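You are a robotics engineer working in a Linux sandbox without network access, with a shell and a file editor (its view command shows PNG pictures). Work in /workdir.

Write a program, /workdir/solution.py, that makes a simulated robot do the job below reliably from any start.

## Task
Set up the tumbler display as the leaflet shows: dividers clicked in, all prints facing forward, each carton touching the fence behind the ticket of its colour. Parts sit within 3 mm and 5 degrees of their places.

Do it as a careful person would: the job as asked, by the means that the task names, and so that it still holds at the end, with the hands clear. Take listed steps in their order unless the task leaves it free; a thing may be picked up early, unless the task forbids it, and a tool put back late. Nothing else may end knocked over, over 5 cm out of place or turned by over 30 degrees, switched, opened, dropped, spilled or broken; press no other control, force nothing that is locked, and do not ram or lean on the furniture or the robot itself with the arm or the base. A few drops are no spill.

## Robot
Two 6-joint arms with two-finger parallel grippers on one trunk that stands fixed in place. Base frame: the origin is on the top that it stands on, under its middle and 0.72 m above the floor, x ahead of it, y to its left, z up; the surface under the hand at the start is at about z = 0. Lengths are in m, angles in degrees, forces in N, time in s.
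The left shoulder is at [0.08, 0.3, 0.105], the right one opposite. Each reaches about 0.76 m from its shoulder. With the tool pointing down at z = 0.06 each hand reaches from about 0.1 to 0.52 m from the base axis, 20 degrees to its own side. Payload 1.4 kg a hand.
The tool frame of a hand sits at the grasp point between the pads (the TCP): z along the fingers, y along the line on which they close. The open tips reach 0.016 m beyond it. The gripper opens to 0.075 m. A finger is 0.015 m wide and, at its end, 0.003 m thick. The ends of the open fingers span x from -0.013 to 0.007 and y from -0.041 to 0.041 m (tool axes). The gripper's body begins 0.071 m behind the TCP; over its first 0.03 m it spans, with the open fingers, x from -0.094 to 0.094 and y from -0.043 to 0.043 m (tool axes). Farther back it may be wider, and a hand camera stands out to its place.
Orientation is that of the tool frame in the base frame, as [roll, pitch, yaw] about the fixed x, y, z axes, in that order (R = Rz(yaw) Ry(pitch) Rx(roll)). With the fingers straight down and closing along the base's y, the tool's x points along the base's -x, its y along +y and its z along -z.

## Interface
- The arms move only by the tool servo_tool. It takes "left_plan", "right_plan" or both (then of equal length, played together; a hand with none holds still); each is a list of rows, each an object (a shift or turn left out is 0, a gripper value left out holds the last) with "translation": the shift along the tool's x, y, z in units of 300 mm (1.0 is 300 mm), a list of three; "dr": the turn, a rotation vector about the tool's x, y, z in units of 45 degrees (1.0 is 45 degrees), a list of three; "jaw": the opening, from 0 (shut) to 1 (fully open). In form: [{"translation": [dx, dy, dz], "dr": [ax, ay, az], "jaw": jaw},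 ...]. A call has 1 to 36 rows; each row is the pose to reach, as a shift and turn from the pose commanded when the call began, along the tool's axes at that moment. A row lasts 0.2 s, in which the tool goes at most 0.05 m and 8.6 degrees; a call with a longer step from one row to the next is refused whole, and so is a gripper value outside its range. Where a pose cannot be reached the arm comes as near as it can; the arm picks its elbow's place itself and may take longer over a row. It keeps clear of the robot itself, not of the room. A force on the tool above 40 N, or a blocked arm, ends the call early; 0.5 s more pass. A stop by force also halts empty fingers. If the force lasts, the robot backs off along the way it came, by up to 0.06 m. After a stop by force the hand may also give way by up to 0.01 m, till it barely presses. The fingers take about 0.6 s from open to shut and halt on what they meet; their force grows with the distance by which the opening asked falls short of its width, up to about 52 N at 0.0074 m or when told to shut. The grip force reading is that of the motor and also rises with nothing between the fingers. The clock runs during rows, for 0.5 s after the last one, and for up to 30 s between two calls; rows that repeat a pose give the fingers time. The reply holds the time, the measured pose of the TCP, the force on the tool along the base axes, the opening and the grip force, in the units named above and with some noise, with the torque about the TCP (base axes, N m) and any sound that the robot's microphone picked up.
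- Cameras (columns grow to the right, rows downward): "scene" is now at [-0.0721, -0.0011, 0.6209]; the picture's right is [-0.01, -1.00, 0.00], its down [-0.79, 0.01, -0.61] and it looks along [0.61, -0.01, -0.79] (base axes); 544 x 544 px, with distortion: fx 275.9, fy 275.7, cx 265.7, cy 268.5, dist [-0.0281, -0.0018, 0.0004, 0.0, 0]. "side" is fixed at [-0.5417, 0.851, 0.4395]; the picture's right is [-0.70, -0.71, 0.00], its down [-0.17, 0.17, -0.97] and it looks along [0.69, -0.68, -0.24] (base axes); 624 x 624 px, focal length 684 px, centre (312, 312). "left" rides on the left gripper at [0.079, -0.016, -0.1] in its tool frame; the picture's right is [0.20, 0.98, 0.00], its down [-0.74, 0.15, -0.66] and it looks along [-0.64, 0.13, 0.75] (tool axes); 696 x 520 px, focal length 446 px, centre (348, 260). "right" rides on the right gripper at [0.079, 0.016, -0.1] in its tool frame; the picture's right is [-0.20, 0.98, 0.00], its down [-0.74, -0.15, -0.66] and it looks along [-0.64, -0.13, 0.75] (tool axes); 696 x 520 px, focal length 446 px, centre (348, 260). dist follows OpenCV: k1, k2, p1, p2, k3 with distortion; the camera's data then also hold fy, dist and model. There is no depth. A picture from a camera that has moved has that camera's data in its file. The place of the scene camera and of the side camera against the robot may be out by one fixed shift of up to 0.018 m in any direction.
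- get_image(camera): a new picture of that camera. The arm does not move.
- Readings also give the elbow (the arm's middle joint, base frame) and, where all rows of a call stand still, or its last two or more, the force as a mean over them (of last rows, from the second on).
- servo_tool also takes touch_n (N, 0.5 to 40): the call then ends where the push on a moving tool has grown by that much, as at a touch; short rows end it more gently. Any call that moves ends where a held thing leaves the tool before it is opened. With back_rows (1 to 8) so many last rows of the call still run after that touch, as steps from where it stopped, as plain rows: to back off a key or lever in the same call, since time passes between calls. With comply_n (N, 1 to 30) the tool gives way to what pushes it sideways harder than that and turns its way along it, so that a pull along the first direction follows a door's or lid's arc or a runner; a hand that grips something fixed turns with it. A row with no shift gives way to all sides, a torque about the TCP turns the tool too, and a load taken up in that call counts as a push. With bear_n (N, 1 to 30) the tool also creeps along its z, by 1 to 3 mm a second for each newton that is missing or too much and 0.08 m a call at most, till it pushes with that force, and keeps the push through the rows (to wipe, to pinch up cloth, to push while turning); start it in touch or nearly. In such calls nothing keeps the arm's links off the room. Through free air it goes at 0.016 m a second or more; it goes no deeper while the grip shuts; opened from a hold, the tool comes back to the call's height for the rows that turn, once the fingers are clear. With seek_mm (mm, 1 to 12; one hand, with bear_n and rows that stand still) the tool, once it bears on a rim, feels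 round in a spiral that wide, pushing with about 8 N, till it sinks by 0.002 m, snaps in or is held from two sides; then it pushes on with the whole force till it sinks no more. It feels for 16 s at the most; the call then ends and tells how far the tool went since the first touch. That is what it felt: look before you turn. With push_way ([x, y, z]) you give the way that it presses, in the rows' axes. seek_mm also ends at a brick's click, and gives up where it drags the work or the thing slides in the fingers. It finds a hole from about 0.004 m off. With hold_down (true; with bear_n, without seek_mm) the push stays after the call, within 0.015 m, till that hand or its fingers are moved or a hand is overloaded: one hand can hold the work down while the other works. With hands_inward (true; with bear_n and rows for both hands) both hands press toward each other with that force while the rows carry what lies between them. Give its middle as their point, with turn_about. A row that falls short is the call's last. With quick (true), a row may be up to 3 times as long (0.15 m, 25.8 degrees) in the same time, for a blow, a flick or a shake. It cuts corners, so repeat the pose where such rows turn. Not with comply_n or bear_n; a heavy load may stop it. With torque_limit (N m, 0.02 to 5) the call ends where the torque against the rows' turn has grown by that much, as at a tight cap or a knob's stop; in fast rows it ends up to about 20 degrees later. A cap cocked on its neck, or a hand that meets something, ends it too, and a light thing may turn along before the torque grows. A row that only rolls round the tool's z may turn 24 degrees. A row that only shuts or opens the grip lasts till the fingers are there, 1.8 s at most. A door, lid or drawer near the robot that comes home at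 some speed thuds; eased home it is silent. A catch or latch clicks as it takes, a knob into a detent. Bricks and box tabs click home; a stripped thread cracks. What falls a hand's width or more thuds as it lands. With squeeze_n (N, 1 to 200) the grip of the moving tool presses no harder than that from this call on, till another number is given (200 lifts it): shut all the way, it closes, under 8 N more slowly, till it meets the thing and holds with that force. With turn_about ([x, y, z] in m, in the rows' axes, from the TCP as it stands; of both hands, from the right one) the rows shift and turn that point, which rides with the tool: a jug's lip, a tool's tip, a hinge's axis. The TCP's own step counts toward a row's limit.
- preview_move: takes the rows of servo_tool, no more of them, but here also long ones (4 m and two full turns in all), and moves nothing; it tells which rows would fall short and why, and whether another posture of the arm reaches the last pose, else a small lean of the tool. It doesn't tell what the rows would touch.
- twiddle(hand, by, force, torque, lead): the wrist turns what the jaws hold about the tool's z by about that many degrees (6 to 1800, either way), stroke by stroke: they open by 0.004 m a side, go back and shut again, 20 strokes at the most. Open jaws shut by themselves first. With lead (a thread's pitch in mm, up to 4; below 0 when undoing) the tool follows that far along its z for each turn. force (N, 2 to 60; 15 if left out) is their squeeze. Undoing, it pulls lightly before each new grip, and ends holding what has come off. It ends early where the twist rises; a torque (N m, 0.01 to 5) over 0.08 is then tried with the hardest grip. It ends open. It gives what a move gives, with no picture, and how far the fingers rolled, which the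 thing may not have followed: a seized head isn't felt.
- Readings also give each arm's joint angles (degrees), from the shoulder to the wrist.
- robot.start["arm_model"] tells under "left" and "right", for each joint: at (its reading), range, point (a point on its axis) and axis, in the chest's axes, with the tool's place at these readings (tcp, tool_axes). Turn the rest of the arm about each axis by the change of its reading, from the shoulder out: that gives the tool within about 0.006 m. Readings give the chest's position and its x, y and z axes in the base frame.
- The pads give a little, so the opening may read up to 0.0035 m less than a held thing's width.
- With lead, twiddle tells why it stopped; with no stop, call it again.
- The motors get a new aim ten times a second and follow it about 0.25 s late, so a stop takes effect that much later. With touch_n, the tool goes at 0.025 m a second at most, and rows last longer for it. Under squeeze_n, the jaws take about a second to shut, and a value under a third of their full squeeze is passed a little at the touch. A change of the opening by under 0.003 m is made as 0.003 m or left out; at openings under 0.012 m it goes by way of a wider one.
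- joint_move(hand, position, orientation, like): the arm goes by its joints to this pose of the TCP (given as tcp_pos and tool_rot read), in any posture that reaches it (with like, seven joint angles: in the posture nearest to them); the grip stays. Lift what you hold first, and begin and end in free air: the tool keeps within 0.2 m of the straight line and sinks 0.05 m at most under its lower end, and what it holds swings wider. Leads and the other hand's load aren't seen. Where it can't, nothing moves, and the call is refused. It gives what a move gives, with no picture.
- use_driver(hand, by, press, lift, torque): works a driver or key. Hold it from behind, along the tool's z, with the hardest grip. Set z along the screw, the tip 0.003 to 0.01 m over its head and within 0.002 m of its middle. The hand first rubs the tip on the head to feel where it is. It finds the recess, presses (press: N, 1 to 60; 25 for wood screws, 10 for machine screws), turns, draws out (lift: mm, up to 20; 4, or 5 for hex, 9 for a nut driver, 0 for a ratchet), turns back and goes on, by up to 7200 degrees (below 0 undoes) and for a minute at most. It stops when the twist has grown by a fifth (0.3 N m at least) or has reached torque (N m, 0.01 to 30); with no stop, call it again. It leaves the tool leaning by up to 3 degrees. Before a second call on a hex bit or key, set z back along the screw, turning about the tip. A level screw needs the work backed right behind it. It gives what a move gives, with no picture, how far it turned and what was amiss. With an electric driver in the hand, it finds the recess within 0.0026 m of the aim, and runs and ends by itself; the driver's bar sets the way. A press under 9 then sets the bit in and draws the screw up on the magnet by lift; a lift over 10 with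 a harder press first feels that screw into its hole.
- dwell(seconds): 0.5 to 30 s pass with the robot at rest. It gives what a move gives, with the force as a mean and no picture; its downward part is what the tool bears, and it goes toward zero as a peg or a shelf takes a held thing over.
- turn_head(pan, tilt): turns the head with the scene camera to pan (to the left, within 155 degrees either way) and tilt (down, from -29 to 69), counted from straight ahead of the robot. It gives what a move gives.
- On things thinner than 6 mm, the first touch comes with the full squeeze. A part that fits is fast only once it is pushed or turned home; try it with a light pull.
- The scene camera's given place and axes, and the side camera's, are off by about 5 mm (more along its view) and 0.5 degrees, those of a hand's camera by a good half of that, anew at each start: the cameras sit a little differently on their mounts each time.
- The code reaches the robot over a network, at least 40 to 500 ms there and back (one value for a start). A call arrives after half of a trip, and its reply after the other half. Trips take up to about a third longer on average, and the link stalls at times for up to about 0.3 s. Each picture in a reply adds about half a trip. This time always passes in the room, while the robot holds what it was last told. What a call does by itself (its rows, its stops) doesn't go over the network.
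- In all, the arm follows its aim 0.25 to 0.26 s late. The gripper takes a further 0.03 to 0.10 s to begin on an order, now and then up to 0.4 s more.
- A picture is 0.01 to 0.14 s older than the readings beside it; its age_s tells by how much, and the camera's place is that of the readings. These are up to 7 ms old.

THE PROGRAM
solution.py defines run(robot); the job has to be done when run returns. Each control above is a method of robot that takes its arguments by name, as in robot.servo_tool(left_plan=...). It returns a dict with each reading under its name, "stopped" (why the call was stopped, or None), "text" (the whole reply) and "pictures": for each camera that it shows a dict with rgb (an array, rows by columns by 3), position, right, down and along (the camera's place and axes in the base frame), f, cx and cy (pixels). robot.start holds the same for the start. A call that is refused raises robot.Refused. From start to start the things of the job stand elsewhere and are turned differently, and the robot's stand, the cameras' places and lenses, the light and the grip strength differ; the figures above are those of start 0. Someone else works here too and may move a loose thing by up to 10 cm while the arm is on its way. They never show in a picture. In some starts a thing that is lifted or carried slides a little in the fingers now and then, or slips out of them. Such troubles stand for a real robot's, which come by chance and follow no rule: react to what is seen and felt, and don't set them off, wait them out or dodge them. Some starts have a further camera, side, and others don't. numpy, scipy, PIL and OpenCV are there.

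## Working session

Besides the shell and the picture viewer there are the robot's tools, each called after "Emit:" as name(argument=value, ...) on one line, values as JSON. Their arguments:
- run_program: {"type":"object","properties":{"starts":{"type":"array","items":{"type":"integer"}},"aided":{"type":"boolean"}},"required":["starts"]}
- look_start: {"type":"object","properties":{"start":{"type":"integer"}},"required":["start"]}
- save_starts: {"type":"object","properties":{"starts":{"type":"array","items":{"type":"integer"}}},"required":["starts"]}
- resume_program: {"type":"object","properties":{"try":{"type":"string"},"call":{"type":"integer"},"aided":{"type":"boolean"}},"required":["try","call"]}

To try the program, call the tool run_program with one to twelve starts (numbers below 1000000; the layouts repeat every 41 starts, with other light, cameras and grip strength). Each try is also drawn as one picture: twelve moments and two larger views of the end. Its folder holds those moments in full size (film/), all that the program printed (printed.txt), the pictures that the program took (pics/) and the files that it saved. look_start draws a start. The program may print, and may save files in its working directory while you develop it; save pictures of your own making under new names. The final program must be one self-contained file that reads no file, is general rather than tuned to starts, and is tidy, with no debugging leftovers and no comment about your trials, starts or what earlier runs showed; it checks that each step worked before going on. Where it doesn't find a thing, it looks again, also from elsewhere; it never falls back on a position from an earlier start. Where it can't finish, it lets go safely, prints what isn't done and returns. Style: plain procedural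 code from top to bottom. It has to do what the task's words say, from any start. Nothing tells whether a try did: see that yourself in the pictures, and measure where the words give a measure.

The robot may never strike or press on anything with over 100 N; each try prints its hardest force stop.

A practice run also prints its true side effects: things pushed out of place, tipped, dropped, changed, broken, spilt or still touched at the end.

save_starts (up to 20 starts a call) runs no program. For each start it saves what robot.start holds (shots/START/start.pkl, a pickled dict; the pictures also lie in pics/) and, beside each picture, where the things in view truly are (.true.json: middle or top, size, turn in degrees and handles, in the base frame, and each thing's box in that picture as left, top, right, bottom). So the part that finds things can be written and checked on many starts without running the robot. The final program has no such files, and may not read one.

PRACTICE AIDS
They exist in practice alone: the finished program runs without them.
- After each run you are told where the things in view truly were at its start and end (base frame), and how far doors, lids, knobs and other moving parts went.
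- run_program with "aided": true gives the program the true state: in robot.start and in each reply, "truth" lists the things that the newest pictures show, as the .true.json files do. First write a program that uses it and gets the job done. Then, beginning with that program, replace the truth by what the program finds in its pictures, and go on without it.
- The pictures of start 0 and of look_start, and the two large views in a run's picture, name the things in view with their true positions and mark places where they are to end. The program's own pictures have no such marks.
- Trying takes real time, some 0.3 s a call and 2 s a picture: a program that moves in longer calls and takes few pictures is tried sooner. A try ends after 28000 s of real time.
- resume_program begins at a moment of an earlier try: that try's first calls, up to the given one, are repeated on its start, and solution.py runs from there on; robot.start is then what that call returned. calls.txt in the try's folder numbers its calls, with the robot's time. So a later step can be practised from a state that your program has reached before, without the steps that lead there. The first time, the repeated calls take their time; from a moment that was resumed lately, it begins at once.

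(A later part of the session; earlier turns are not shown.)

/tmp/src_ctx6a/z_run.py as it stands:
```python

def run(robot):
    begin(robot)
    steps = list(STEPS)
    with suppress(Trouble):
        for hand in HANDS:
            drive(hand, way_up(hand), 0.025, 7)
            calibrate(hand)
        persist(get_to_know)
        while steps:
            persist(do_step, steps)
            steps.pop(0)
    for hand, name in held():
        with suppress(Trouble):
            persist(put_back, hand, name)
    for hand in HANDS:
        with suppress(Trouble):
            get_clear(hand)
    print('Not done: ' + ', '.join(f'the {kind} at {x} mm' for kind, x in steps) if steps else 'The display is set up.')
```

```bash
cd /workdir; ls; cmp solution.py solution_run064.py && echo same; wc -l solution.py src/*; grep -n "def check_seat" -A60 src/h_parts.py
```

```text
dev
pics
runs
shots
solution.py
solution_run053.py
solution_run058.py
solution_run064.py
src
src_bak11
src_bak12
src_bak13
src_bak14
src_bak15
src_bak16
src_bak17
src_bak18
start0
tab.py
same
  2779 solution.py
   199 src/a_geometry.py
    93 src/b_shapes.py
   183 src/c_vision.py
   167 src/d_belief.py
   303 src/e_motion.py
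    91 src/f_looking.py
   244 src/f_search.py
   157 src/g_grasps.py
   358 src/h_parts.py
   164 src/i_cartons.py
   194 src/j_deck.py
   256 src/k_fallen.py
   170 src/l_survey.py
   207 src/m_steps.py
    34 src/z_run.py
  5599 total
199:def check_seat(name, across=np.inf):
200-    """Takes a close look at a part that was set in, and a second one if it seems off. Tells whether it sits right,
201-    and no farther to one side than given."""
202-    kind, thing, sideways = THINGS[name]['kind'], THINGS[name], []
203-    limits = np.array(HANDLING[kind]['within']) * np.repeat([MM, DEG], 3)
204-    facing, sizes = (ANYHOW, (3, 7, 0.5, 0.5, 0.5, 3)) if kind == 'carton' else (FACE_ON, (1, 0.7, 3, 3.5, 1.5, 0.4))
205-    set_thing('place', thing['on'], thing['home'], [0] * 6)
206-    thing['at'] = thing['home']
207-    for hand in best_eyes(name, facing) * 2:
208-        set_thing(name, thing['on'], thing['home'], sizes)
209-        if inspect(name, [hand], facing):
210-            DEV.say('  seat', name, f(offset(name)))  #D
211-            DEV.check(name)  #D
212-            sideways.append(offset(name)[0])
213-            right = (np.abs(offset(name)) <= limits).all() and abs(np.mean(sideways)) < across
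214-            if right or len(sideways) == 2:
215-                return right
216-    return False if sideways else lose(name)
217-
218-
219-def release(hand, name, across=np.inf):
220-    """Lets a part go in its place and checks that it sits there."""
221-    set_thing(name, THINGS['place']['on'], THINGS[name]['home'], IN_SLOT)
222-    let_go(hand, HANDLING[THINGS[name]['kind']]['loose'])
223-    if not check_seat(name, across):
224-        raise Trouble(f'the {name} does not sit right')
225-
226-
227-def insert(hand, name):
228-    """Sets a held plate into its slot and presses it home; a divider must click."""
229-    kind, rim = THINGS[name]['kind'], THINGS['place']['depth']
230-    ARMS[hand]['heard'] = ''
231-    end, side = find_slot(hand, name)
232-    force = (end * 0.8 * bearable(name, end)[0], 0, -1.5)
233-    levelling = [(entering(kind, end, side, (end * 0.001, 0, rim - deep), tilt, lean), force)
234-                 for deep, tilt, lean in ((0.006, 1, 1), (0.006, 1, 0), (0.008, 0, 0))]
235-    put(hand, name, levelling + [(np.eye(4), (0, 0, -2))], end)
236-    DEV.say('  level', f(offset(name)))  #D
237-    if max(offset(name, end)[2] for end in (-1, 1)) > rim - 0.001:
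238-        raise Trouble(f'the {name} sticks on the rim of its slot')
239-    clicks, before = kind == 'divider' and THINGS['place']['on'] == 'deck', 2
240-    for force in (12, 18, 24, 30, 35) if clicks else (4, 7, 11):
241-        put(hand, name, [(np.eye(4), (0, 0, -before)), (np.eye(4), (0, 0, -force))])
242-        DEV.say('  press', force, f(offset(name)), ARMS[hand]['force'], [x for x in ARMS[hand]['heard'].splitlines() if 'heard' in x])  #D
243-        before, home = force, 'snap' in ARMS[hand]['heard'] if clicks else offset(name)[2] < 0.001
244-        if home:
245-            break
246-    put(hand, name, [(np.eye(4), (0, 0, -force)) for force in (before, 1, 0)], step=0.006)
247-    if not home and (clicks or offset(name)[2] > rim / 2):
248-        raise Trouble(f'the {name} does not go home')
249-    release(hand, name)
250-
251-
252-def top_of(hand, name):
253-    """How far forward the top of a seated plate leans in the play of its slot, as a hand's camera sees it;
254-    NaN if it doesn't."""
255-    thing = THINGS[name]
256-    set_thing(name, thing['on'], thing['home'], (0.7, 0.4, 0.4, 4.2, 0.3, 0.3))
257-    found = name in look([hand], thing['on'], name)
258-    top = inv(thing['home']) @ thing['at'] @ shift(z=SIZE[thing['kind']][2] * MM)
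259-    DEV.say('  lean', name, found, g(-top[1, 3] / MM), ARMS[hand]['width'])  #D
```

```bash
cd /workdir; cat src/i_cartons.py; cat src/m_steps.py; cat src/z_run.py
```

```text
# ---------------------------------------------------------------- the cartons


def free_places(name):
    """Poses for a carton on the bare table, clear of all else."""
    places = place(RANDOM.uniform(0.15, 0.48, 3000), RANDOM.uniform(-0.6, 0.6, 3000),
                   RANDOM.uniform(-np.pi, np.pi, 3000))
    places = places[gap(carry(places, spots([0], [0], (10, 120))), 0.04, obstacles(name)[1:]) > 0.035]
    view, round_it = take_view('scene'), carry(places, spots((-55, 0, 55), (-55, 0, 55), [1]))
    seen = visible(view, round_it.reshape(-1, 3)).reshape(-1, 9)
    bare = pixel(painted(view, ['table', 'wood']), project(view, carry(inv(pose_of(view['camera'])), round_it)))
    return places[(seen & ~bare).sum(1) < 2][:250]


def free_spot(name, goal):
    """A pose on the table to which a hand can bring a carton: one from which a hand can take it on to its goal,
    or without a goal, one that is out of the deck's way. Also gives the score of the worse of those grasps."""
    places = free_places(name)
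    first = grasp_scores(name, pose_of(name)[None], places).max((0, 2))
    second = first if goal is None else np.maximum(grasp_scores(name, places, goal[None]).max((0, 2)), -3)
    far = norm(places[:, :2, 3] - pose_of('deck')[:2, 3], axis=1)
    k = (first + second + (8 * np.minimum(far, 0.45) if goal is None else -far)).argmax()
    return places[k], min(first[k], second[k])


def on_a_side(name, places):
    """Poses for a part that lies at these places, on one side or another."""
    return places @ LYING[kind_of(name)] @ turn(2, np.arange(len(places)) * (90 if name in CARTONS else 180) * DEG)


def look_at_held(hand, name):
    """Looks how a part sits in the fingers, ever more widely. Tells by how much it has swung there."""
    before = THINGS[name]['at']
    for sizes in (IN_HAND, SWUNG, SWUNG):
        slid(name, sizes)
        if look([hand, 'scene'], name):
            break
    return norm(twist(inv(before) @ THINGS[name]['at'])[3:])


def set_down(hand, name, spot):
    """Puts a held carton on a spot of the table."""
    travel(hand, reach(hand, shift(z=0.04) @ spot @ inv(THINGS[name]['at'])))
    if look_at_held(hand, name) > 12 * DEG:
        raise Trouble(f'the {name} has swung in the fingers')
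    if glide(hand, [shift(z=z) @ spot @ inv(THINGS[name]['at']) for z in (0.03, 0.004, -0.004)], 0.004):
        raise Trouble(f'the hand met something with the {name}')
    DEV.say('  set', f(inv(spot) @ pose_of(name)), ARMS[hand]['force'])  #D
    glide(hand, [pose_of(hand)])
    set_thing(name, None, shift(*(pose_of(name) - spot)[:2, 3]) @ spot, (4, 4, 0.1, 0, 0, 3))
    let_go(hand, HANDLING['carton']['loose'])
    if not look([hand, 'scene'], name):
        lose(name)


def move_carton(name, spot):
    _, hand, grasp, _ = best_grasp(name, spot[None])
    DEV.say('TURN', name, hand, f(spot))  #D
    park(other(hand))
    take(hand, name, grasp)
    set_down(hand, name, spot)


def make_room(name, within, aside):
    """Moves the nearest carton that can be moved away from a thing, but for those set aside before.
    Tells whether there was one."""
    far = {carton: norm(pose_of(carton)[:2, 3] - pose_of(name)[:2, 3]) for carton in CARTONS}
    for carton in sorted(CARTONS, key=far.get):
        if THINGS[carton]['on'] is None and 0 < far[carton] < within and carton not in aside and not lies(carton):
            spot, score = free_spot(carton, None)
            if score > -1:
                aside.append(carton)
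                move_carton(carton, spot)
                return True
    return False


def stand_up(name):
    """Stands a fallen carton on its foot again. Where no grasp does that, it is first turned as it lies."""
    vote, aside = 0, []
    for hand in nearer_first(pose_of(name)[:3, 3]) * 2:
        if abs(vote) < 0.5 and inspect(name, [hand]):
            vote += read_ends(take_view(hand), name)
            DEV.say('  ends', name, vote)  #D
    if not vote:
        lose(name)
    if vote < 0:
        set_thing(name, None, upended(name), ON_TABLE, votes=np.zeros(4))
    for _ in range(5):
        spot, score = free_spot(name, None)
        if score > -0.2:
            return move_carton(name, spot)
        places = free_places(name)
        lying = on_a_side(name, places)
        scores = np.minimum(grasp_scores(name, pose_of(name)[None], lying).max((0, 2)),
                            grasp_scores(name, lying, places[::-1]).max((0, 2)))
        if score > -1 and (aside or scores.max() < score + 0.2):
            return move_carton(name, spot)
        if scores.max() > -1:
            aside.append(name)
            move_carton(name, lying[scores.argmax()])
        elif not make_room(name, 0.2, aside):
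            break
    raise Trouble(f'no hand can stand the {name} up')


def find_lane(hand, name):
    """Brings a held carton over its lane and lowers it between the dividers, one edge first."""
    pose_for = partial(entering, 'carton', 1, 1)
    approach(hand, tool_for(name, pose_for((0.011, 0.008, 0.075), lean=0)), 'place')
    eyes = observe(hand, name)
    measure(eyes, name)
    if THINGS[name]['votes'].argmax():
        raise Trouble(f'the {name} faces the wrong way')
    rim = 0.046
    for x in (-0.003, -0.006, 0, -0.009):
        glide(hand, [tool_for(name, pose_for((x, 0.008, z), lean=0)) for z in (0.062, 0.056)], 0.005)
        measure(eyes, name)
        settle(hand, tool_for(name, pose_for((x, 0.008, rim + 0.006), lean=0)), pose_of('place')[:3, 3] + (0, 0, 0.052))
        put(hand, name, [(pose_for((x, 0.008, rim + z), tilt, 0), (0, 0, 0)) for x, z, tilt in
                         ((x, 0.006, 1), (x, -0.0045, 1), (0.004, -0.0055, 1), (0.004, -0.007, 0), (0.001, -0.008, 0))])
        level = partial(pose_for, tilt=0, lean=0)
        at, rests = feel(hand, name, 0, level, np.array([0.001, 0.008, rim]), (0, 0, -1), -0.03, 2)
        if not rests:
            glide(hand, [tool_for(name, pose_for((0, 0.008, z), 0)) for z in (0.027, 0.007)], 0.005)
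            return eyes
        rim = np.clip(at[2], 0.039, 0.05)
    raise Trouble(f'the {name} does not find its lane')


def push_up(hand, name, x):
    """Feels for the deck under a held carton and then for the fence before it.
    One that is held by its sides would swing in the fingers, so it goes only just as far as the fence."""
    pose_for, at = partial(entering, 'carton', 0, 1, tilt=0), np.array([x, 0.008, 0.007])
    swings = abs(THINGS[name]['at'][1, 0]) > 0.5
    settle(hand, tool_for(name, pose_for(at)), pose_of('place')[:3, 3])
    at[2] = feel(hand, name, 0, pose_for, at, (0, 0, -1), 0.006, 1.4)[0][2] + 0.001
    at[1] = feel(hand, name, 0, pose_for, at, (0, -1, 0), 0.0018 if swings else 0.008, 2)[0][1]
    if swings:
        stages = [(0.001, 1, 0, 0.3), (0.002, 1, 0, 0.7)]
    else:
        stages = [(0.001, 1, 1, 0.5), (0.002, 0, 0.5, 1), (0.002, 0, 0, 1)]
    stages = [(pose_for(at - (0, 0, z), lean=lean), (0, -force, -down)) for z, lean, force, down in stages]
    put(hand, name, stages, step=0.002)
    DEV.say('  pushed', f(offset(name)))  #D
    DEV.check(name)  #D


def shelve(hand, name):
    """Stands a held carton in the middle of its lane and slides it up to the fence, foot first."""
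    eyes, x = observe(hand, name) if in_lane(name) else find_lane(hand, name), 0
    THINGS['fence']['nudges'] = 0
    if measure(eyes, name)[2] > 0.022:
        raise Trouble(f'the {name} does not go down in its lane')
    for _ in range(4):
        push_up(hand, name, x)
        miss = measure(eyes, name)[0]
        if abs(miss) < 0.001:
            break
        x = np.clip(x - 0.5 * miss, -0.0015, 0.0015)
    THINGS[name]['seatings'] = THINGS[name].get('seatings', 0) + 1
    release(hand, name, 0.0013 + 0.0005 * THINGS[name]['seatings'])


# ---------------------------------------------------------------- the steps


def held():
    """The hands that hold a part, each with that part."""
    return [(hand, name) for hand in HANDS for name in riders_of(hand)]


def ease_of_held(hand, name, places):
    """How easily a held part gets to each of these places with the grip that the hand has on it."""
    kind, grasp = THINGS[name]['kind'], (inv(THINGS[name]['at'])[None], 0, ARMS[hand]['away'][None])
    if pinched(name):
        return ease_to_pinch(hand, name, places @ grasp[0]) * has_room(name, places)
    tools = setting(kind, places[:, None], grasp)
    return ease(hand, tools, HANDLING[kind]['loose'], obstacles(), PRESS.get(kind))[:, 0]


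def set_in(hand, name, base, goal, depth):
    set_thing('place', base, goal, [0] * 6, depth=depth)
    THINGS[name].update(home=goal, nudges=0)
    park(other(hand))
    {'carton': shelve, 'ticket': insert_ticket}.get(THINGS[name]['kind'], insert)(hand, name)


def in_rack(hand, name):
    """The rack of a held plate, its place there and the depth of that slot; None if the hand can't bring it there."""
    for rack in [rack for rack, slots in RACKS.items() if name in slots]:
        places = RACKS[rack][name] @ turn(2, [0, np.pi])
        eases = ease_of_held(hand, name, pose_of(rack) @ places)
        if eases.max() > 0:
            return rack, places[eases.argmax()], SHAPES[rack]['blocks'][0][0][2] * MM - places[0, 2, 3]
    return None


def lay_down(hand, name):
    """Puts a held part on a free spot of the table; on its side, if it can't be stood there."""
    look_at_held(hand, name)
    places = free_places(name)
    if ease_of_held(hand, name, places).max() <= 0:
        places = np.concatenate([places, on_a_side(name, places)])
    set_down(hand, name, places[ease_of_held(hand, name, places).argmax()])


def put_back(hand, name):
    """Puts a held part back: a plate in its rack if the hand gets there, else on the table."""
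    DEV.say('PUT BACK', name)  #D
    if in_rack(hand, name):
        set_in(hand, name, *in_rack(hand, name))
    else:
        lay_down(hand, name)


def fetch(kind, x):
    """Takes a part for a step. A carton that no grasp brings straight to its place is turned on the table first."""
    goals, aside = homes(kind, x), []
    for turns in range(6):
        for name in parts_for(kind, x) * 3 * (kind == 'carton'):
            if not face_front(name):
                inspect(name, nearer_first(pose_of(name)[:3, 3]), FACE_ON)
                face_front(name)
        plans = {name: best_grasp(name, pose_of('deck') @ goals) for name in parts_for(kind, x)}
        name = max(plans, key=lambda name: plans[name][0] + 9 * (THINGS[name]['on'] == 'deck'))
        score, hand, chosen, _ = plans[name]
        if kind != 'carton' or in_lane(name) or score > 0.5 or turns == 5:
            break
        spot, better = free_spot(name, pose_of('deck') @ goals[0])
        if better > score + 0.2:
            move_carton(name, spot)
        elif score > -1 or not make_room(name, 0.16, aside):
            break
    DEV.say('PLAN', name, x, score, hand, f(GRASPS[kind][0][chosen]))  #D
    if score < -1:
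        raise Trouble(f'no hand can bring the {name} to its place')
    park(other(hand))
    take(hand, name, chosen)


def check_table():
    """Looks whether the loose things still stand where they were, and finds them again if they don't."""
    view = take_view('scene')
    for name in ['deck', 'leaflet stand'] + CARTONS:
        if name in THINGS and THINGS[name]['on'] is None and not locate(view, name):
            THINGS[name]['lost'] |= visible(view, carry(pose_of(name), marks_of(name, np.eye(4))[0][1])).mean() > 0.5
    survey()


def do_step(steps):
    """Does the first of these steps of the leaflet."""
    kind, x = steps[0]
    goals = homes(kind, x)
    check_table()
    for hand, name in held():
        if pinched(name):
            pass_on(hand, name)
    for name in filter(lies, parts_for(kind, x)):
        if kind in PINCHES and not held():
            pick_up(name, pose_of('deck') @ goals)
    for hand, name in held():
        if kind == 'carton':
            face_front(name)
        THINGS[name]['retries'] += 1
        awkward = THINGS[name]['retries'] > 2 or ease_of_held(hand, name, pose_of('deck') @ goals).max() <= 0
        if name not in parts_for(kind, x) or awkward and (name in CARTONS or in_rack(hand, name)):
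            put_back(hand, name)
    for name in parts_for(kind, x):
        if kind == 'ticket' and THINGS[name]['on'] == 'deck':
            straighten(name)
            return THINGS[name].update(done=steps[0])
    if not held():
        for name in filter(lies, CARTONS):
            stand_up(name)
        if kind == 'ticket' and len(riders_of('ticket rack')) == 3 and not read_tickets():
            for name in riders_of('ticket rack') + ['ticket rack']:
                del THINGS[name]
            raise Trouble('the tickets are not where they seemed to be')
        arrange(steps)
        fetch(kind, x)
    hand, name = held()[0]
    goal = goals[ease_of_held(hand, name, pose_of('deck') @ goals).argmax()]
    set_in(hand, name, 'deck', goal, HANDLING[kind]['depth'])
    THINGS[name].update(done=steps[0], home=goals[0])
    DEV.say('DONE', name, f(offset(name)))  #D


def review(*kinds):
    """Looks over the parts of these kinds, and stands upright what leans. Gives the steps to be done again."""
    check_table()
    for kind in kinds:
        names = [name for name, thing in THINGS.items() if thing['kind'] == kind and thing.get('done')]
        for name in names if kind in NUDGES else ():
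            straighten(name)
        wrong = [name for name in names if kind not in NUDGES and not check_seat(name)]
        DEV.say('REVIEW', kind, wrong)  #D
        if wrong:
            return [THINGS[name].pop('done') for name in wrong]
    return []


def get_clear(hand):
    """Takes a hand away from its work and parks it. It keeps what it holds, but for a carton in its lane."""
    arm = ARMS[hand]
    with suppress(*troubles()):
        for name in riders_of(hand):
            rise = 0.018 - pose_of(name)[2, 3] if in_lane(name) else max(0.005, 0.06 - pose_of(name)[2, 3])
            glide(hand, [shift(z=rise) @ pose_of(hand)])
            if in_lane(name):
                set_thing(name, 'deck', inv(pose_of('deck')) @ pose_of(name), (3, 5, 3, 3, 3, 3))
        if not riders_of(hand) and arm['away'] is not None:
            let_go(hand, min(OPENING, arm['width'] + 0.015))
    with suppress(*troubles()):
        park(hand)


def back_in_seat(name):
    """Looks whether a lost plate is in the slot where it last was. An empty slot has its edges, but not its paint."""
    (base, seat), fell, looks = THINGS[name]['seat'], THINGS[name]['at'], []
    for hand in nearer_first(pose_of(base)[:3, 3]) * 3:
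        if not riders_of(hand) and looks.count(False) < 2:
            park(other(hand))
            set_thing(name, base, seat, IN_SLOT)
            watching = watch(hand, name, base, facing=FACE_ON)
            set_thing(name, None, pose_of(name), ON_TABLE)
            if watching and look([hand], base):
                set_thing(name, base, seat, IN_SLOT)
                looks.append(shows_face(take_view(hand), name) and name in look([hand], name))
                DEV.say('  in seat', name, hand, looks)  #D
                if sum(looks) == 2:
                    return THINGS[name].update(lost=False)
    set_thing(name, None, fell, ON_TABLE)
    for hand in HANDS:
        park(hand)


def recover():
    """Gets the hands clear after something went wrong, and finds again what is lost."""
    WORLD['unknown'] = []
    for hand in sorted(HANDS, key=lambda hand: ARMS[hand]['away'] is not None):
        get_clear(hand)
    for _, name in held():
        THINGS[name]['lost'] = False
        slid(name, SLID)
    for name, thing in list(THINGS.items()):
        if thing.get('lost') and thing['on'] is None and thing.get('seat'):
            back_in_seat(name)
    check_table()
    for name in [name for name, thing in THINGS.items() if thing.get('lost') and name not in missing()]:
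        thing, hands = THINGS[name], nearer_first(pose_of(name)[:3, 3])
        doubt(name, (3, 1, 5, 5, 3, 1))
        thing['lost'] = not (inspect(name, hands) or inspect(name, hands[::-1]))
        if thing['lost'] and thing['on'] and thing['kind'] in TELLING and not thing.get('done'):
            set_thing(name, None, pose_of(name), ON_TABLE, seat=(thing['on'], thing['at']))
        if thing['lost'] and thing['on'] is None:
            lose(name)


def persist(action, *arguments):
    """Does something, and after trouble tries it again."""
    for attempt in range(8):
        try:
            if attempt:
                recover()
            return action(*arguments)
        except troubles() as trouble:
            print('Trouble:', trouble)
            last = trouble
    raise Trouble(last)

def set_up(steps):
    """Works off the steps. The display is looked over once the cartons are in, and again at the end."""
    for hand in HANDS:
        drive(hand, way_up(hand), 0.025, 7)
        calibrate(hand)
    persist(get_to_know)
    for _ in range(2 * len(STEPS)):
        persist(do_step, steps)
        if steps.pop(0)[0] == 'carton' and steps == STEPS[-3:]:
            steps[:0] = persist(review, 'carton', 'fence')
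        if not steps:
            steps[:0] = persist(review, 'carton', 'header', 'fence', 'ticket', 'carton')
        if not steps:
            return
    raise Trouble('parts keep coming out of place')


def run(robot):
    begin(robot)
    steps = list(STEPS)
    try:
        set_up(steps)
        print('The display is set up.')
    except troubles() as trouble:
        left = ', '.join(f'the {kind} at {x} mm' for kind, x in steps)
        print(f'Not done: {left or "the last check"} ({trouble}).')
    for hand, _ in held():
        get_clear(hand)
    for action in (put_back, lay_down):
        with suppress(Trouble):
            persist(lambda: [action(hand, name) for hand, name in held()])
    for hand in HANDS:
        get_clear(hand)
```

```bash
cd /workdir; ls runs | tail -40; ls runs/061* | head; grep -h -A1 "seat .* carton" runs/061*/out.txt | head -40
```

```text
044_start252
045_start285
045_start286
046_start286
047_start285
048_start3001
048_start3002
049_start285
050_start285
051_start253
051_start285
051_start286
052_start285
053_start3003
053_start3004
053_start3005
053_start3006
054_start3005
054_start3007
054_start3008
055_start285
055_start3005
055_start3009
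056_start2999
056_start3005
056_start3009
057_start0
058_start3010
058_start3011
058_start3040
059_start0
060_start2999
061_start2999
062_start2999
063_start2999
064_start3012
064_start3013
064_start3014
064_start3015
064_start3016
calls.txt
film
film.png
log.pkl
out.txt
pics
printed.txt
solution.py
v001.jpg
v002.jpg
```

```bash
cd /workdir; sed -n 1,198p src/h_parts.py
```

```text
# ---------------------------------------------------------------- taking and setting the parts
# The thing 'place' is where the held part is to go: on the deck, or back in its rack.

GENTLE = 9


def lose(name):
    THINGS[name]['lost'] = True
    raise Trouble(f'the {name} is not where it was')


def lies(name):
    return THINGS[name]['on'] is None and pose_of(name)[2, 2] < 0.5


def upright(name):
    """A thing's pose, but for the lean of a small plate in its slot: closing fingers take that out."""
    T = pose_of(name)
    return T if name == 'header' or lies(name) else place(*T[:2, 3], yaw_of(T), T[2, 3])


def close_on(hand, name, chosen, thickness):
    """Comes up to a thing, looking as it goes, and grips it with the chosen grasp. Gives that grasp's pose."""
    kind, base = THINGS[name]['kind'], THINGS[name]['on']
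    grasp, _, away = (part[chosen] for part in GRASPS[kind])
    opening = HANDLING[kind]['opening']
    if kind == 'ticket' and off_base(hand, upright(name) @ grasp, opening) < 0.003:
        opening = NARROW
    approach(hand, upright(name) @ grasp @ away, name, opening)
    doubt(name, IN_SLOT if base else ON_TABLE)
    for ahead in (0.5, 0):
        if name not in look([hand], *[base] * bool(base), name) and (ahead or not base):
            lose(name)
        ARMS[hand]['away'] = shift(*away[:3, 3] * (1 - ahead))
        goals = [spare_base(hand, upright(name) @ grasp @ shift(*away[:3, 3] * (ahead + k)), opening)
                 for k in (0.4, 0.2, 0)]
        stop = glide(hand, goals)
        if stop == SHORT:
            take_aim(hand)
        if stop and (stop != SHORT or not near(pose_of(hand), goals[-1], 0.005)):
            raise Trouble(f'the hand met something on its way to the {name}')
    stop = all(grip(hand, 0, GENTLE if kind == 'carton' else 200) for _ in range(2))
    DEV.say('  gripped', ARMS[hand]['width'], f(inv(pose_of(name) @ grasp) @ pose_of(hand)))  #D
    if stop or not max(EMPTY, thickness - 0.0035) < ARMS[hand]['width'] < thickness + 0.002:
        grip(hand, opening)
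        lose(name)
    return grasp


def let_go(hand, opening):
    """Opens the fingers and draws the hand back the way it came."""
    grip(hand, opening)
    away, ARMS[hand]['away'] = ARMS[hand]['away'], None
    glide(hand, [pose_of(hand) @ away])


def in_lane(name):
    """Tells whether this is a carton that is down in its lane."""
    if name not in CARTONS:
        return False
    miss = twist(inv(pose_of('deck') @ homes('carton', LANES[THINGS[name]['colour']])[0]) @ pose_of(name))
    return (np.abs(miss) < (0.01, 0.05, 0.03, 0.25, 0.25, 0.25)).all()


def take(hand, name, chosen):
    """Takes a part with this grasp and lifts it out."""
    kind = THINGS[name]['kind']
    THINGS[name]['tried'][HANDS.index(hand), 0, chosen] += 0.15 * (kind != 'carton' or in_lane(name))
    grasp = close_on(hand, name, chosen, SIZE[kind][1] * MM)
    start = upright(name)
    lift = 0.006 if in_lane(name) else HANDLING[kind]['lift'] + (THINGS[name]['on'] == 'deck') * 0.02
    x, _, z, _, pitch, _ = twist(inv(grasp) @ inv(start) @ pose_of(hand))
    held = grasp @ shift(x, 0, z) @ turn(1, pitch)
    seat = (THINGS[name]['on'], THINGS[name]['at']) if THINGS[name]['on'] and kind != 'carton' else None
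    set_thing(name, hand, inv(held), [0] * 6, retries=0, seat=seat)
    if glide(hand, [spare_base(hand, shift(z=lift) @ start @ held, ARMS[hand]['width'])]):
        raise Trouble(f'the {name} did not come out')
    slid(name, (2.5, 0.3, 2.5, 0.5, 2, 0.5))
    look([hand], name)


def tool_for(name, T):
    """The tool's pose with a held part at the pose T against its place."""
    return pose_of('place') @ T @ inv(THINGS[name]['at'])


def put(hand, name, stages, end=0, step=0.003):
    """Takes a held part through stages against its place: a pose each, and the force (N)
    with which the middle or an end of its foot is to push there."""
    foot, stages = pose_of('place') @ shift(end * HANDLING[THINGS[name]['kind']]['foot'] / 2), stages[:1] + stages
    pushes = [push(force, foot) for _, force in stages]
    stop = glide(hand, [tool_for(name, T) for T, _ in stages], step, pushes, angle=1.2)
    if stop:
        raise Trouble(f'with the {name}: {stop}')


def offset(name, end=0):
    """Where the middle or an end of a part's foot is against its place, and how it is turned."""
    corner = shift(end * HANDLING[THINGS[name]['kind']]['foot'] / 2)
    return twist(inv(pose_of('place') @ corner) @ pose_of(name) @ corner)


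def measure(eyes, name, end=0):
    """Looks at a part and at what it is to go into, and gives its offset. A carton in its lane can do without
    being seen: there it is set by feel, and checked once the hand is off it."""
    base = THINGS['place']['on']
    if THINGS[name]['on'] in HANDS:
        slid(name, IN_HAND)
    found = look(eyes, base, name)
    for thing in (base, name):
        if thing not in found and thing not in look({*eyes, 'scene'}, thing) and not in_lane(name):
            lose(thing)
    DEV.say('  offset', f(offset(name, end)), 'sd', f(np.sqrt(np.diag(doubt_between(name, base, pose_of(name))))), [ARMS[h]['force'] for h in HANDS if riders_of(h)])  #D
    DEV.check(name)  #D
    return offset(name, end)


def observe(hand, name):
    """Brings the other hand to where it sees a held part at its place. Gives the cameras to look with."""
    watching = watch(other(hand), name, THINGS['place']['on'])
    return [other(hand)] * watching + [hand] + ['scene'] * (name == 'header' or not watching)


def feel(hand, name, end, pose_for, at, way, mark, most, load=0.0, peck=0.0):
    """Slides a corner of a held part from a point along a way, bearing down with a load (N), until it has passed
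    a mark on that way or holds against the most push. Gives where it got to, and whether it was held. With a
    peck (N) the corner is pressed down wherever it catches, and counts as held only if it then sinks."""
    way, force = np.array(way), 0.0
    if peck:
        put(hand, name, [(pose_for(at), (0, 0, -peck))], end)
    start = now = offset(name, end)[:3]
    for _ in range(36):
        here = at + way * ((now - at) @ way)
        put(hand, name, [(pose_for(here + 0.0015 * way), force * way - (0, 0, load))], end)
        before, now = now, offset(name, end)[:3]
        gone = (now - before) @ way
        DEV.trail.append(np.r_[now / MM, force])  #D
        if peck and (now[2] < max(start[2], before[2] - 0.0006) or force > 1.2):
            here = at + way * ((now - at) @ way - 0.0005 * force)
            put(hand, name, [(pose_for(here), -0.4 * way - (0, 0, peck))], end)
            DEV.trail.append(np.r_[offset(name, end)[:3] / MM, -peck])  #D
            if offset(name, end)[2] < start[2] - 0.0017:
                DEV.felt(way, start, True)  #D
                return offset(name, end)[:3], True
        force = max(0.0, force + 0.5 * (gone < 0.0007) - 0.4 * (gone > 0.0025))
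        if force > most or now @ way > mark:
            break
    DEV.felt(way, start, force > most and not peck)  #D
    return now, force > most and not peck


def bearable(name, end):
    """The pushes (N) along a held plate and down that a corner of its foot takes without its turning in the fingers."""
    x, _, z = inv(THINGS[name]['at'])[:3, 3]
    lever = abs(end * HANDLING[THINGS[name]['kind']]['foot'] / 2 - x)
    return np.clip(0.22 / z, 1.4, 2.4), np.clip(0.25 / lever, 2, 3.5)


def find_slot(hand, name):
    """Lowers one corner of a held plate beside its slot, and feels for the slot and then for its end.
    The place is moved to where it was felt. Gives that end and the side that the plate leans to."""
    kind, goal, rim = THINGS[name]['kind'], THINGS['place']['at'], THINGS['place']['depth']
    ways = [(end, side) for end in (-1, 1) for side in (-1, 1) if kind != 'ticket' or side < 0]
    q = ik(hand, np.array([[tool_for(name, entering(kind, *way, (0, 0, z))) for way in ways]
                           for z in (rim + 0.02, rim - 0.005)]))
    room = np.minimum(clearance(hand, q, hand_balls(hand, 0.004), obstacles()) / MM, slack(q)).min(0)
    liking = [2 * bearable(name, end)[1] + 2 * end * goal[1, 0] - 3 * side * goal[1, 1] * (kind == 'fence')
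              for end, side in ways]
    end, side = ways[(np.minimum(room, 12) + liking - 20 * (room < 0)).argmax()]
    DEV.say('  ways', g(room), end, side, g(bearable(name, end)))  #D
    pose_for, inset = partial(entering, kind, end, side), 0.005 - 0.002 * (end * goal[1, 0] < -0.5)
    along, down = bearable(name, end)
    approach(hand, tool_for(name, pose_for((-end * inset, -side * 0.003, rim + 0.03))), 'place')
    eyes = observe(hand, name)
    for back in (0.0035, 0.005, 0.0025, 0.0065):
        measure(eyes, name, end)
        at = np.array([-end * inset, -side * back, rim + 0.007])
        glide(hand, [tool_for(name, pose_for(at + (0, 0, z))) for z in (0.006, 0.003)], 0.005)
        measure(eyes, name, end)
        corner = pose_of('place') @ shift(end * HANDLING[kind]['foot'] / 2)
        settle(hand, tool_for(name, pose_for(at)), corner[:3, 3] + (0, 0, at[2]))
        top, rests = feel(hand, name, end, pose_for, at, (0, 0, -1), 0.006 - rim, 1.4)
        at[2] = top[2] - 0.001
        now, sunk = feel(hand, name, end, pose_for, at, (0, side, 0), 0.005, 3.4, 1.3, down) if rests else (top, False)
        if sunk and abs(now[1]) < 0.0045:
            at[1:] = now[1], top[2] - HANDLING[kind]['deep']
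            now, stops = feel(hand, name, end, pose_for, at, (end, 0, 0), 0.009, along, 0.8)
            put(hand, name, [(pose_for((now[0], *at[1:])), (0, 0, -1.5))], end)
            now = offset(name, end)[:3]
            DEV.say('  felt', f(now - (0, 0, rim)), 'top', f(top - (0, 0, rim)), stops)  #D
            if stops and now[2] < top[2] - 0.0012:
                THINGS['place']['at'] = goal @ shift(end * max(end * now[0] - 0.0008, -0.0025), now[1], top[2] - rim)
                return end, side
        glide(hand, [shift(z=rim + 0.014 - offset(name, end)[2]) @ pose_of(hand)], 0.005)
    raise Trouble(f'the {name} does not find its slot')
```

```bash
cd /workdir; grep -h -A1 "seat .* carton\|DONE .* carton\|REVIEW" runs/055_start3009/out.txt | cut -c1-220 | head -60
```

```text
  seat yellow carton [-0.4 -0.1 0.0 | -0.2 0.1 -1.2]
  TRUE yellow carton in deck [-66.4 -22.9 81.0] believed [-66.3 -22.4 80.5] tilt 0 yaw 0 [0.018, 0.143]
DONE yellow carton [-0.4 -0.1 0.0 | -0.2 0.1 -1.2]
    v240 scene deck ok 0.64/560 z=0.1 [0.0 0.0 0.0 | 0.0 -0.0 0.0]
--
  seat pink carton [-2.9 -0.2 -0.0 | -0.2 -0.0 0.1]
  TRUE pink carton in deck [-2.4 -22.5 81.0] believed [-2.9 -22.5 80.5] tilt 0 yaw 0 [0.018, 0.143]
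--
  seat pink carton [-2.2 -0.6 0.1 | -0.3 -0.1 -0.0]
  TRUE pink carton in deck [-2.4 -22.5 81.0] believed [-2.3 -22.8 80.6] tilt 0 yaw 0 [0.018, 0.143]
--
  seat pink carton [2.2 -1.5 0.5 | -0.0 -0.1 -0.7]
  TRUE pink carton in deck [3.3 -23.1 81.0] believed [2.1 -24.0 81.0] tilt 0 yaw 0 [0.018, 0.143]
DONE pink carton [2.2 -1.5 0.5 | -0.0 -0.1 -0.7]
    v279 scene deck ok 0.62/461 z=0.1 [0.0 0.0 0.0 | 0.0 0.0 -0.0]
--
  seat blue carton [-1.1 1.1 0.5 | 0.3 0.0 -1.2]
  TRUE blue carton in deck [65.9 -22.6 81.0] believed [64.9 -21.8 81.0] tilt 0 yaw 0 [0.018, 0.143]
DONE blue carton [-1.1 1.1 0.5 | 0.3 0.0 -1.2]
    v303 scene deck ok 0.58/391 z=0.1 [0.0 0.0 0.0 | 0.0 0.0 -0.0]
--
  seat yellow carton [-1.2 -0.9 -0.2 | -0.2 0.0 -0.0]
  TRUE yellow carton in deck [-66.4 -22.9 81.0] believed [-67.2 -23.2 80.3] tilt 0 yaw 0 [0.018, 0.143]
--
  seat pink carton [2.8 -0.3 0.3 | 0.1 -0.0 0.3]
  TRUE pink carton in deck [3.3 -23.1 81.0] believed [2.7 -22.9 80.8] tilt 0 yaw 0 [0.018, 0.143]
--
  seat blue carton [-1.0 0.2 0.2 | -0.0 0.1 -0.6]
  TRUE blue carton in deck [65.9 -22.6 81.0] believed [65.1 -22.3 80.7] tilt 0 yaw 0 [0.018, 0.143]
REVIEW carton []
    watch left ('fence', 'deck') 80 [5.54 6.21 6.50]
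--
REVIEW fence []
    v315 scene deck ok 0.59/390 z=0.1 [0.0 0.0 0.0 | 0.0 -0.0 -0.0]
--
  seat yellow carton [2.2 2.3 -0.2 | -0.2 0.5 1.6]
  TRUE yellow carton in deck [-63.8 -21.1 81.0] believed [-63.3 -20.0 80.3] tilt 0 yaw 1 [0.018, 0.143]
--
  seat pink carton [2.0 5.5 0.1 | -0.4 0.3 2.8]
  TRUE pink carton in deck [1.6 -17.1 81.0] believed [2.3 -16.5 80.6] tilt 0 yaw 3 [0.018, 0.143]
--
  seat pink carton [1.8 6.5 0.0 | 0.0 0.2 2.7]
  TRUE pink carton in deck [1.6 -17.1 81.0] believed [2.0 -16.1 80.5] tilt 0 yaw 3 [0.018, 0.143]
--
  seat blue carton [0.7 14.0 0.1 | -0.3 0.1 5.7]
  TRUE blue carton in deck [66.8 -8.2 81.0] believed [66.8 -8.2 80.6] tilt 0 yaw 6 [0.018, 0.143]
--
  seat blue carton [0.3 13.7 -0.0 | -0.5 0.0 5.4]
  TRUE blue carton in deck [66.8 -8.2 81.0] believed [66.3 -8.2 80.5] tilt 0 yaw 6 [0.018, 0.143]
REVIEW carton ['pink carton', 'blue carton']
    v483 scene deck ok 0.67/482 z=0.1 [-0.0 0.0 0.0 | -0.0 -0.0 -0.0]
```

```bash
cd /workdir; grep -n "SIZE = " -A4 src/b_shapes.py; grep -n "HANDLING = " -A14 src/g_grasps.py; grep -n "pink carton" runs/055_start3009/out.txt | grep -v "^.*v[0-9][0-9][0-9] " | cut -c1-200 | head -60
```

```text
4:SIZE = {'deck': (250, 172, 18), 'header': (210, 4, 190), 'divider': (108, 4, 56), 'fence': (210, 3, 36),
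5-        'ticket': (48, 3, 38), 'carton': (56, 56, 125)}
6-RIDGE = ((224, 12, 38), (0, 72, 0))
7-# Slots in the deck: middle, length along x and y, and height of the rim.
8-DECK_SLOTS = ([(0, 72, 211.4, 5.2, 38), (0, -52, 211.6, 4.2, 18)]
10:HANDLING = {
11-    'header': dict(opening=0.03, loose=0.016, back=0.06, lift=0.027, foot=0.21, depth=0.031, tilt=4.5, lean=5,
12-                   deep=0.006, within=(3, 3, 4, 5, 2, 3)),
13-    'divider': dict(opening=0.022, loose=0.014, back=0.045, lift=0.035, foot=0.08, depth=0.01, tilt=6, lean=7,
14-                    deep=0.006, within=(4, 4, 5, 7, 5, 5), wide=0.072),
15-    'fence': dict(opening=0.022, loose=0.012, back=0.04, lift=0.035, foot=0.21, depth=0.011, tilt=5, lean=5,
16-                  deep=0.006, within=(3, 3, 4, 9, 2, 3), wide=0.052),
17-    'ticket': dict(opening=0.02, loose=0.012, back=0.035, lift=0.035, foot=0.048, depth=0.011, tilt=7, lean=17,
18-                   deep=0.003, within=(3, 3, 4, 9, 5, 5), wide=0.062),
19-    'carton': dict(opening=0.075, loose=0.07, back=0.06, lift=0.03, foot=0.056, depth=0.0, tilt=9, lean=2.5,
20-                   within=(4.5, 2.4, 3, 5, 5, 4.5)),
21-    'deck': dict(opening=0.036, loose=0.03, back=0.04, lift=0.0)}
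22-PRESS = {'divider': 26}
23-NARROW = 0.009
24-
13:  find pink carton False [0.79 0.79 0.79] [192.5 -504.4 0.0 | 0.0 0.0 -14.4]
14:    v3 scene pink carton ok 0.91/154 z=0.1 [2.5 -2.8 -0.1 | 0.0 0.0 -0.0]
27:    v4 left  pink carton MISS 0.00/0 z=0.0 [0.0 0.0 -0.0 | -0.0 -0.0 0.0]
38:    v5 right pink carton ok 0.94/73 z=2.5 [24.6 21.7 -1.2 | 1.5 -0.5 1.1]
49:    v6 right pink carton ok 0.93/182 z=1.5 [-2.5 -0.4 -1.0 | -0.4 1.2 0.1]
60:    v7 left  pink carton MISS 0.00/0 z=0.0 [0.0 0.0 0.0 | 0.0 -0.0 -0.0]
71:    v8 left  pink carton MISS 0.00/0 z=0.0 [0.0 0.0 -0.0 | 0.0 0.0 -0.0]
82:    v9 right pink carton MISS 0.00/0 z=0.0 [-0.0 -0.0 0.0 | -0.0 0.0 -0.0]
93:    v10 right pink carton ok 0.89/121 z=1.0 [-0.7 -3.2 3.0 | -0.7 0.2 -0.0]
104:    v11 left  pink carton MISS 0.00/0 z=0.0 [0.0 0.0 -0.0 | -0.0 -0.0 0.0]
115:    v12 left  pink carton MISS 0.00/0 z=0.0 [0.0 0.0 0.0 | -0.0 0.0 -0.0]
126:    v13 right pink carton ok 0.94/137 z=1.5 [-0.5 0.3 0.3 | -0.0 -0.1 0.2]
137:    v14 left  pink carton MISS 0.00/0 z=0.0 [0.0 -0.0 0.0 | 0.0 0.0 -0.0]
148:    v15 right pink carton ok 0.84/95 z=1.9 [0.8 -2.7 -1.1 | -0.1 -0.0 1.0]
180:    v21 scene pink carton ok 0.92/28 z=0.1 [-0.0 -0.0 -0.0 | 0.0 -0.0 0.0]
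805:PLAN pink carton 0 0.5232530471313227 right [0.0 0.0 92.0 | 0.0 180.0 0.0]
809:    offlook pink carton [1.3 -0.4 -0.2] base [-1.3 -4.9 0.9] bias [-0.6 -0.3 -1.1 -1.0 -1.4 -0.0]
820:    watch left ('pink carton', 'deck') 200 [4.76 4.77 4.89]
827:  TRUE pink carton in deck [26.3 -13.4 160.0] believed [25.1 -12.1 159.6] tilt 10 yaw 0 [0.092, 0.228]
833:  TRUE pink carton in deck [8.4 -15.1 143.0] believed [7.6 -13.2 142.3] tilt 10 yaw 0 [0.076, 0.209]
844:  TRUE pink carton in deck [-1.2 -11.3 88.0] believed [-1.7 -10.8 86.8] tilt 2 yaw 0 [0.025, 0.152]
852:  TRUE pink carton in deck [-1.2 -11.3 88.0] believed [0.3 -23.8 79.5] tilt 2 yaw 0 [0.025, 0.152]
858:  TRUE pink carton in deck [1.7 -24.4 81.0] believed [2.0 -24.6 81.7] tilt 1 yaw 0 [0.018, 0.144]
867:  TRUE pink carton in deck [1.7 -24.4 81.0] believed [-3.2 -24.9 81.5] tilt 1 yaw 0 [0.018, 0.144]
874:  TRUE pink carton in deck [-2.5 -23.9 81.0] believed [-2.0 -24.7 81.7] tilt 1 yaw 0 [0.018, 0.144]
875:    watch left ('pink carton', 'deck') 80 [4.65 4.92 4.97]
876:    watch right ('pink carton', 'deck') 80 [4.52 4.54 4.60]
878:    watch right ('pink carton', 'deck') 164 [3.73 4.07 4.09]
883:  seat pink carton [-2.9 -0.2 -0.0 | -0.2 -0.0 0.1]
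884:  TRUE pink carton in deck [-2.4 -22.5 81.0] believed [-2.9 -22.5 80.5] tilt 0 yaw 0 [0.018, 0.143]
886:    watch left ('pink carton', 'deck') 200 [4.35 4.52 4.52]
891:  seat pink carton [-2.2 -0.6 0.1 | -0.3 -0.1 -0.0]
892:  TRUE pink carton in deck [-2.4 -22.5 81.0] believed [-2.3 -22.8 80.6] tilt 0 yaw 0 [0.018, 0.143]
893:RAISE 1 the pink carton does not sit right @ set_up persist do_step set_in shelve release call 723
894:Trouble: the pink carton does not sit right
903:PLAN pink carton 0 1.0581632653061224 left [0.0 0.0 89.0 | -173.9 0.0 46.6]
924:    watch right ('pink carton', 'deck') 3 [43.01 52.66 55.35]
931:  TRUE pink carton in deck [-2.5 -23.9 87.0] believed [-4.4 -23.9 86.5] tilt 0 yaw 0 [0.024, 0.149]
941:  TRUE pink carton in deck [-2.5 -23.9 87.0] believed [-0.3 -23.4 80.5] tilt 0 yaw 0 [0.024, 0.149]
948:  TRUE pink carton in deck [3.9 -23.9 81.0] believed [-0.2 -23.6 80.8] tilt 1 yaw 0 [0.018, 0.144]
949:    watch left ('pink carton', 'deck') 80 [3.84 4.33 4.50]
950:    watch right ('pink carton', 'deck') 80 [4.36 4.55 4.61]
952:    watch left ('pink carton', 'deck') 200 [3.50 3.60 4.28]
957:  seat pink carton [2.2 -1.5 0.5 | -0.0 -0.1 -0.7]
958:  TRUE pink carton in deck [3.3 -23.1 81.0] believed [2.1 -24.0 81.0] tilt 0 yaw 0 [0.018, 0.143]
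959:DONE pink carton [2.2 -1.5 0.5 | -0.0 -0.1 -0.7]
1052:    watch left ('pink carton', 'deck') 80 [4.37 6.58 6.94]
1053:    watch right ('pink carton', 'deck') 80 [4.51 4.69 4.84]
1054:    watch left ('pink carton', 'deck') 200 [3.88 4.16 4.22]
1060:  seat pink carton [2.8 -0.3 0.3 | 0.1 -0.0 0.3]
1061:  TRUE pink carton in deck [3.3 -23.1 81.0] believed [2.7 -22.9 80.8] tilt 0 yaw 0 [0.018, 0.143]
1721:    watch left ('pink carton', 'deck') 80 [5.27 7.68 8.05]
1722:    watch right ('pink carton', 'deck') 80 [4.89 4.97 5.24]
1723:    watch right ('pink carton', 'deck') 168 [3.91 4.00 4.02]
1732:  seat pink carton [2.0 5.5 0.1 | -0.4 0.3 2.8]
1733:  TRUE pink carton in deck [1.6 -17.1 81.0] believed [2.3 -16.5 80.6] tilt 0 yaw 3 [0.018, 0.143]
1735:    watch left ('pink carton', 'deck') 200 [3.82 6.37 6.89]
1744:  seat pink carton [1.8 6.5 0.0 | 0.0 0.2 2.7]
1745:  TRUE pink carton in deck [1.6 -17.1 81.0] believed [2.0 -16.1 80.5] tilt 0 yaw 3 [0.018, 0.143]
1772:REVIEW carton ['pink carton', 'blue carton']
```

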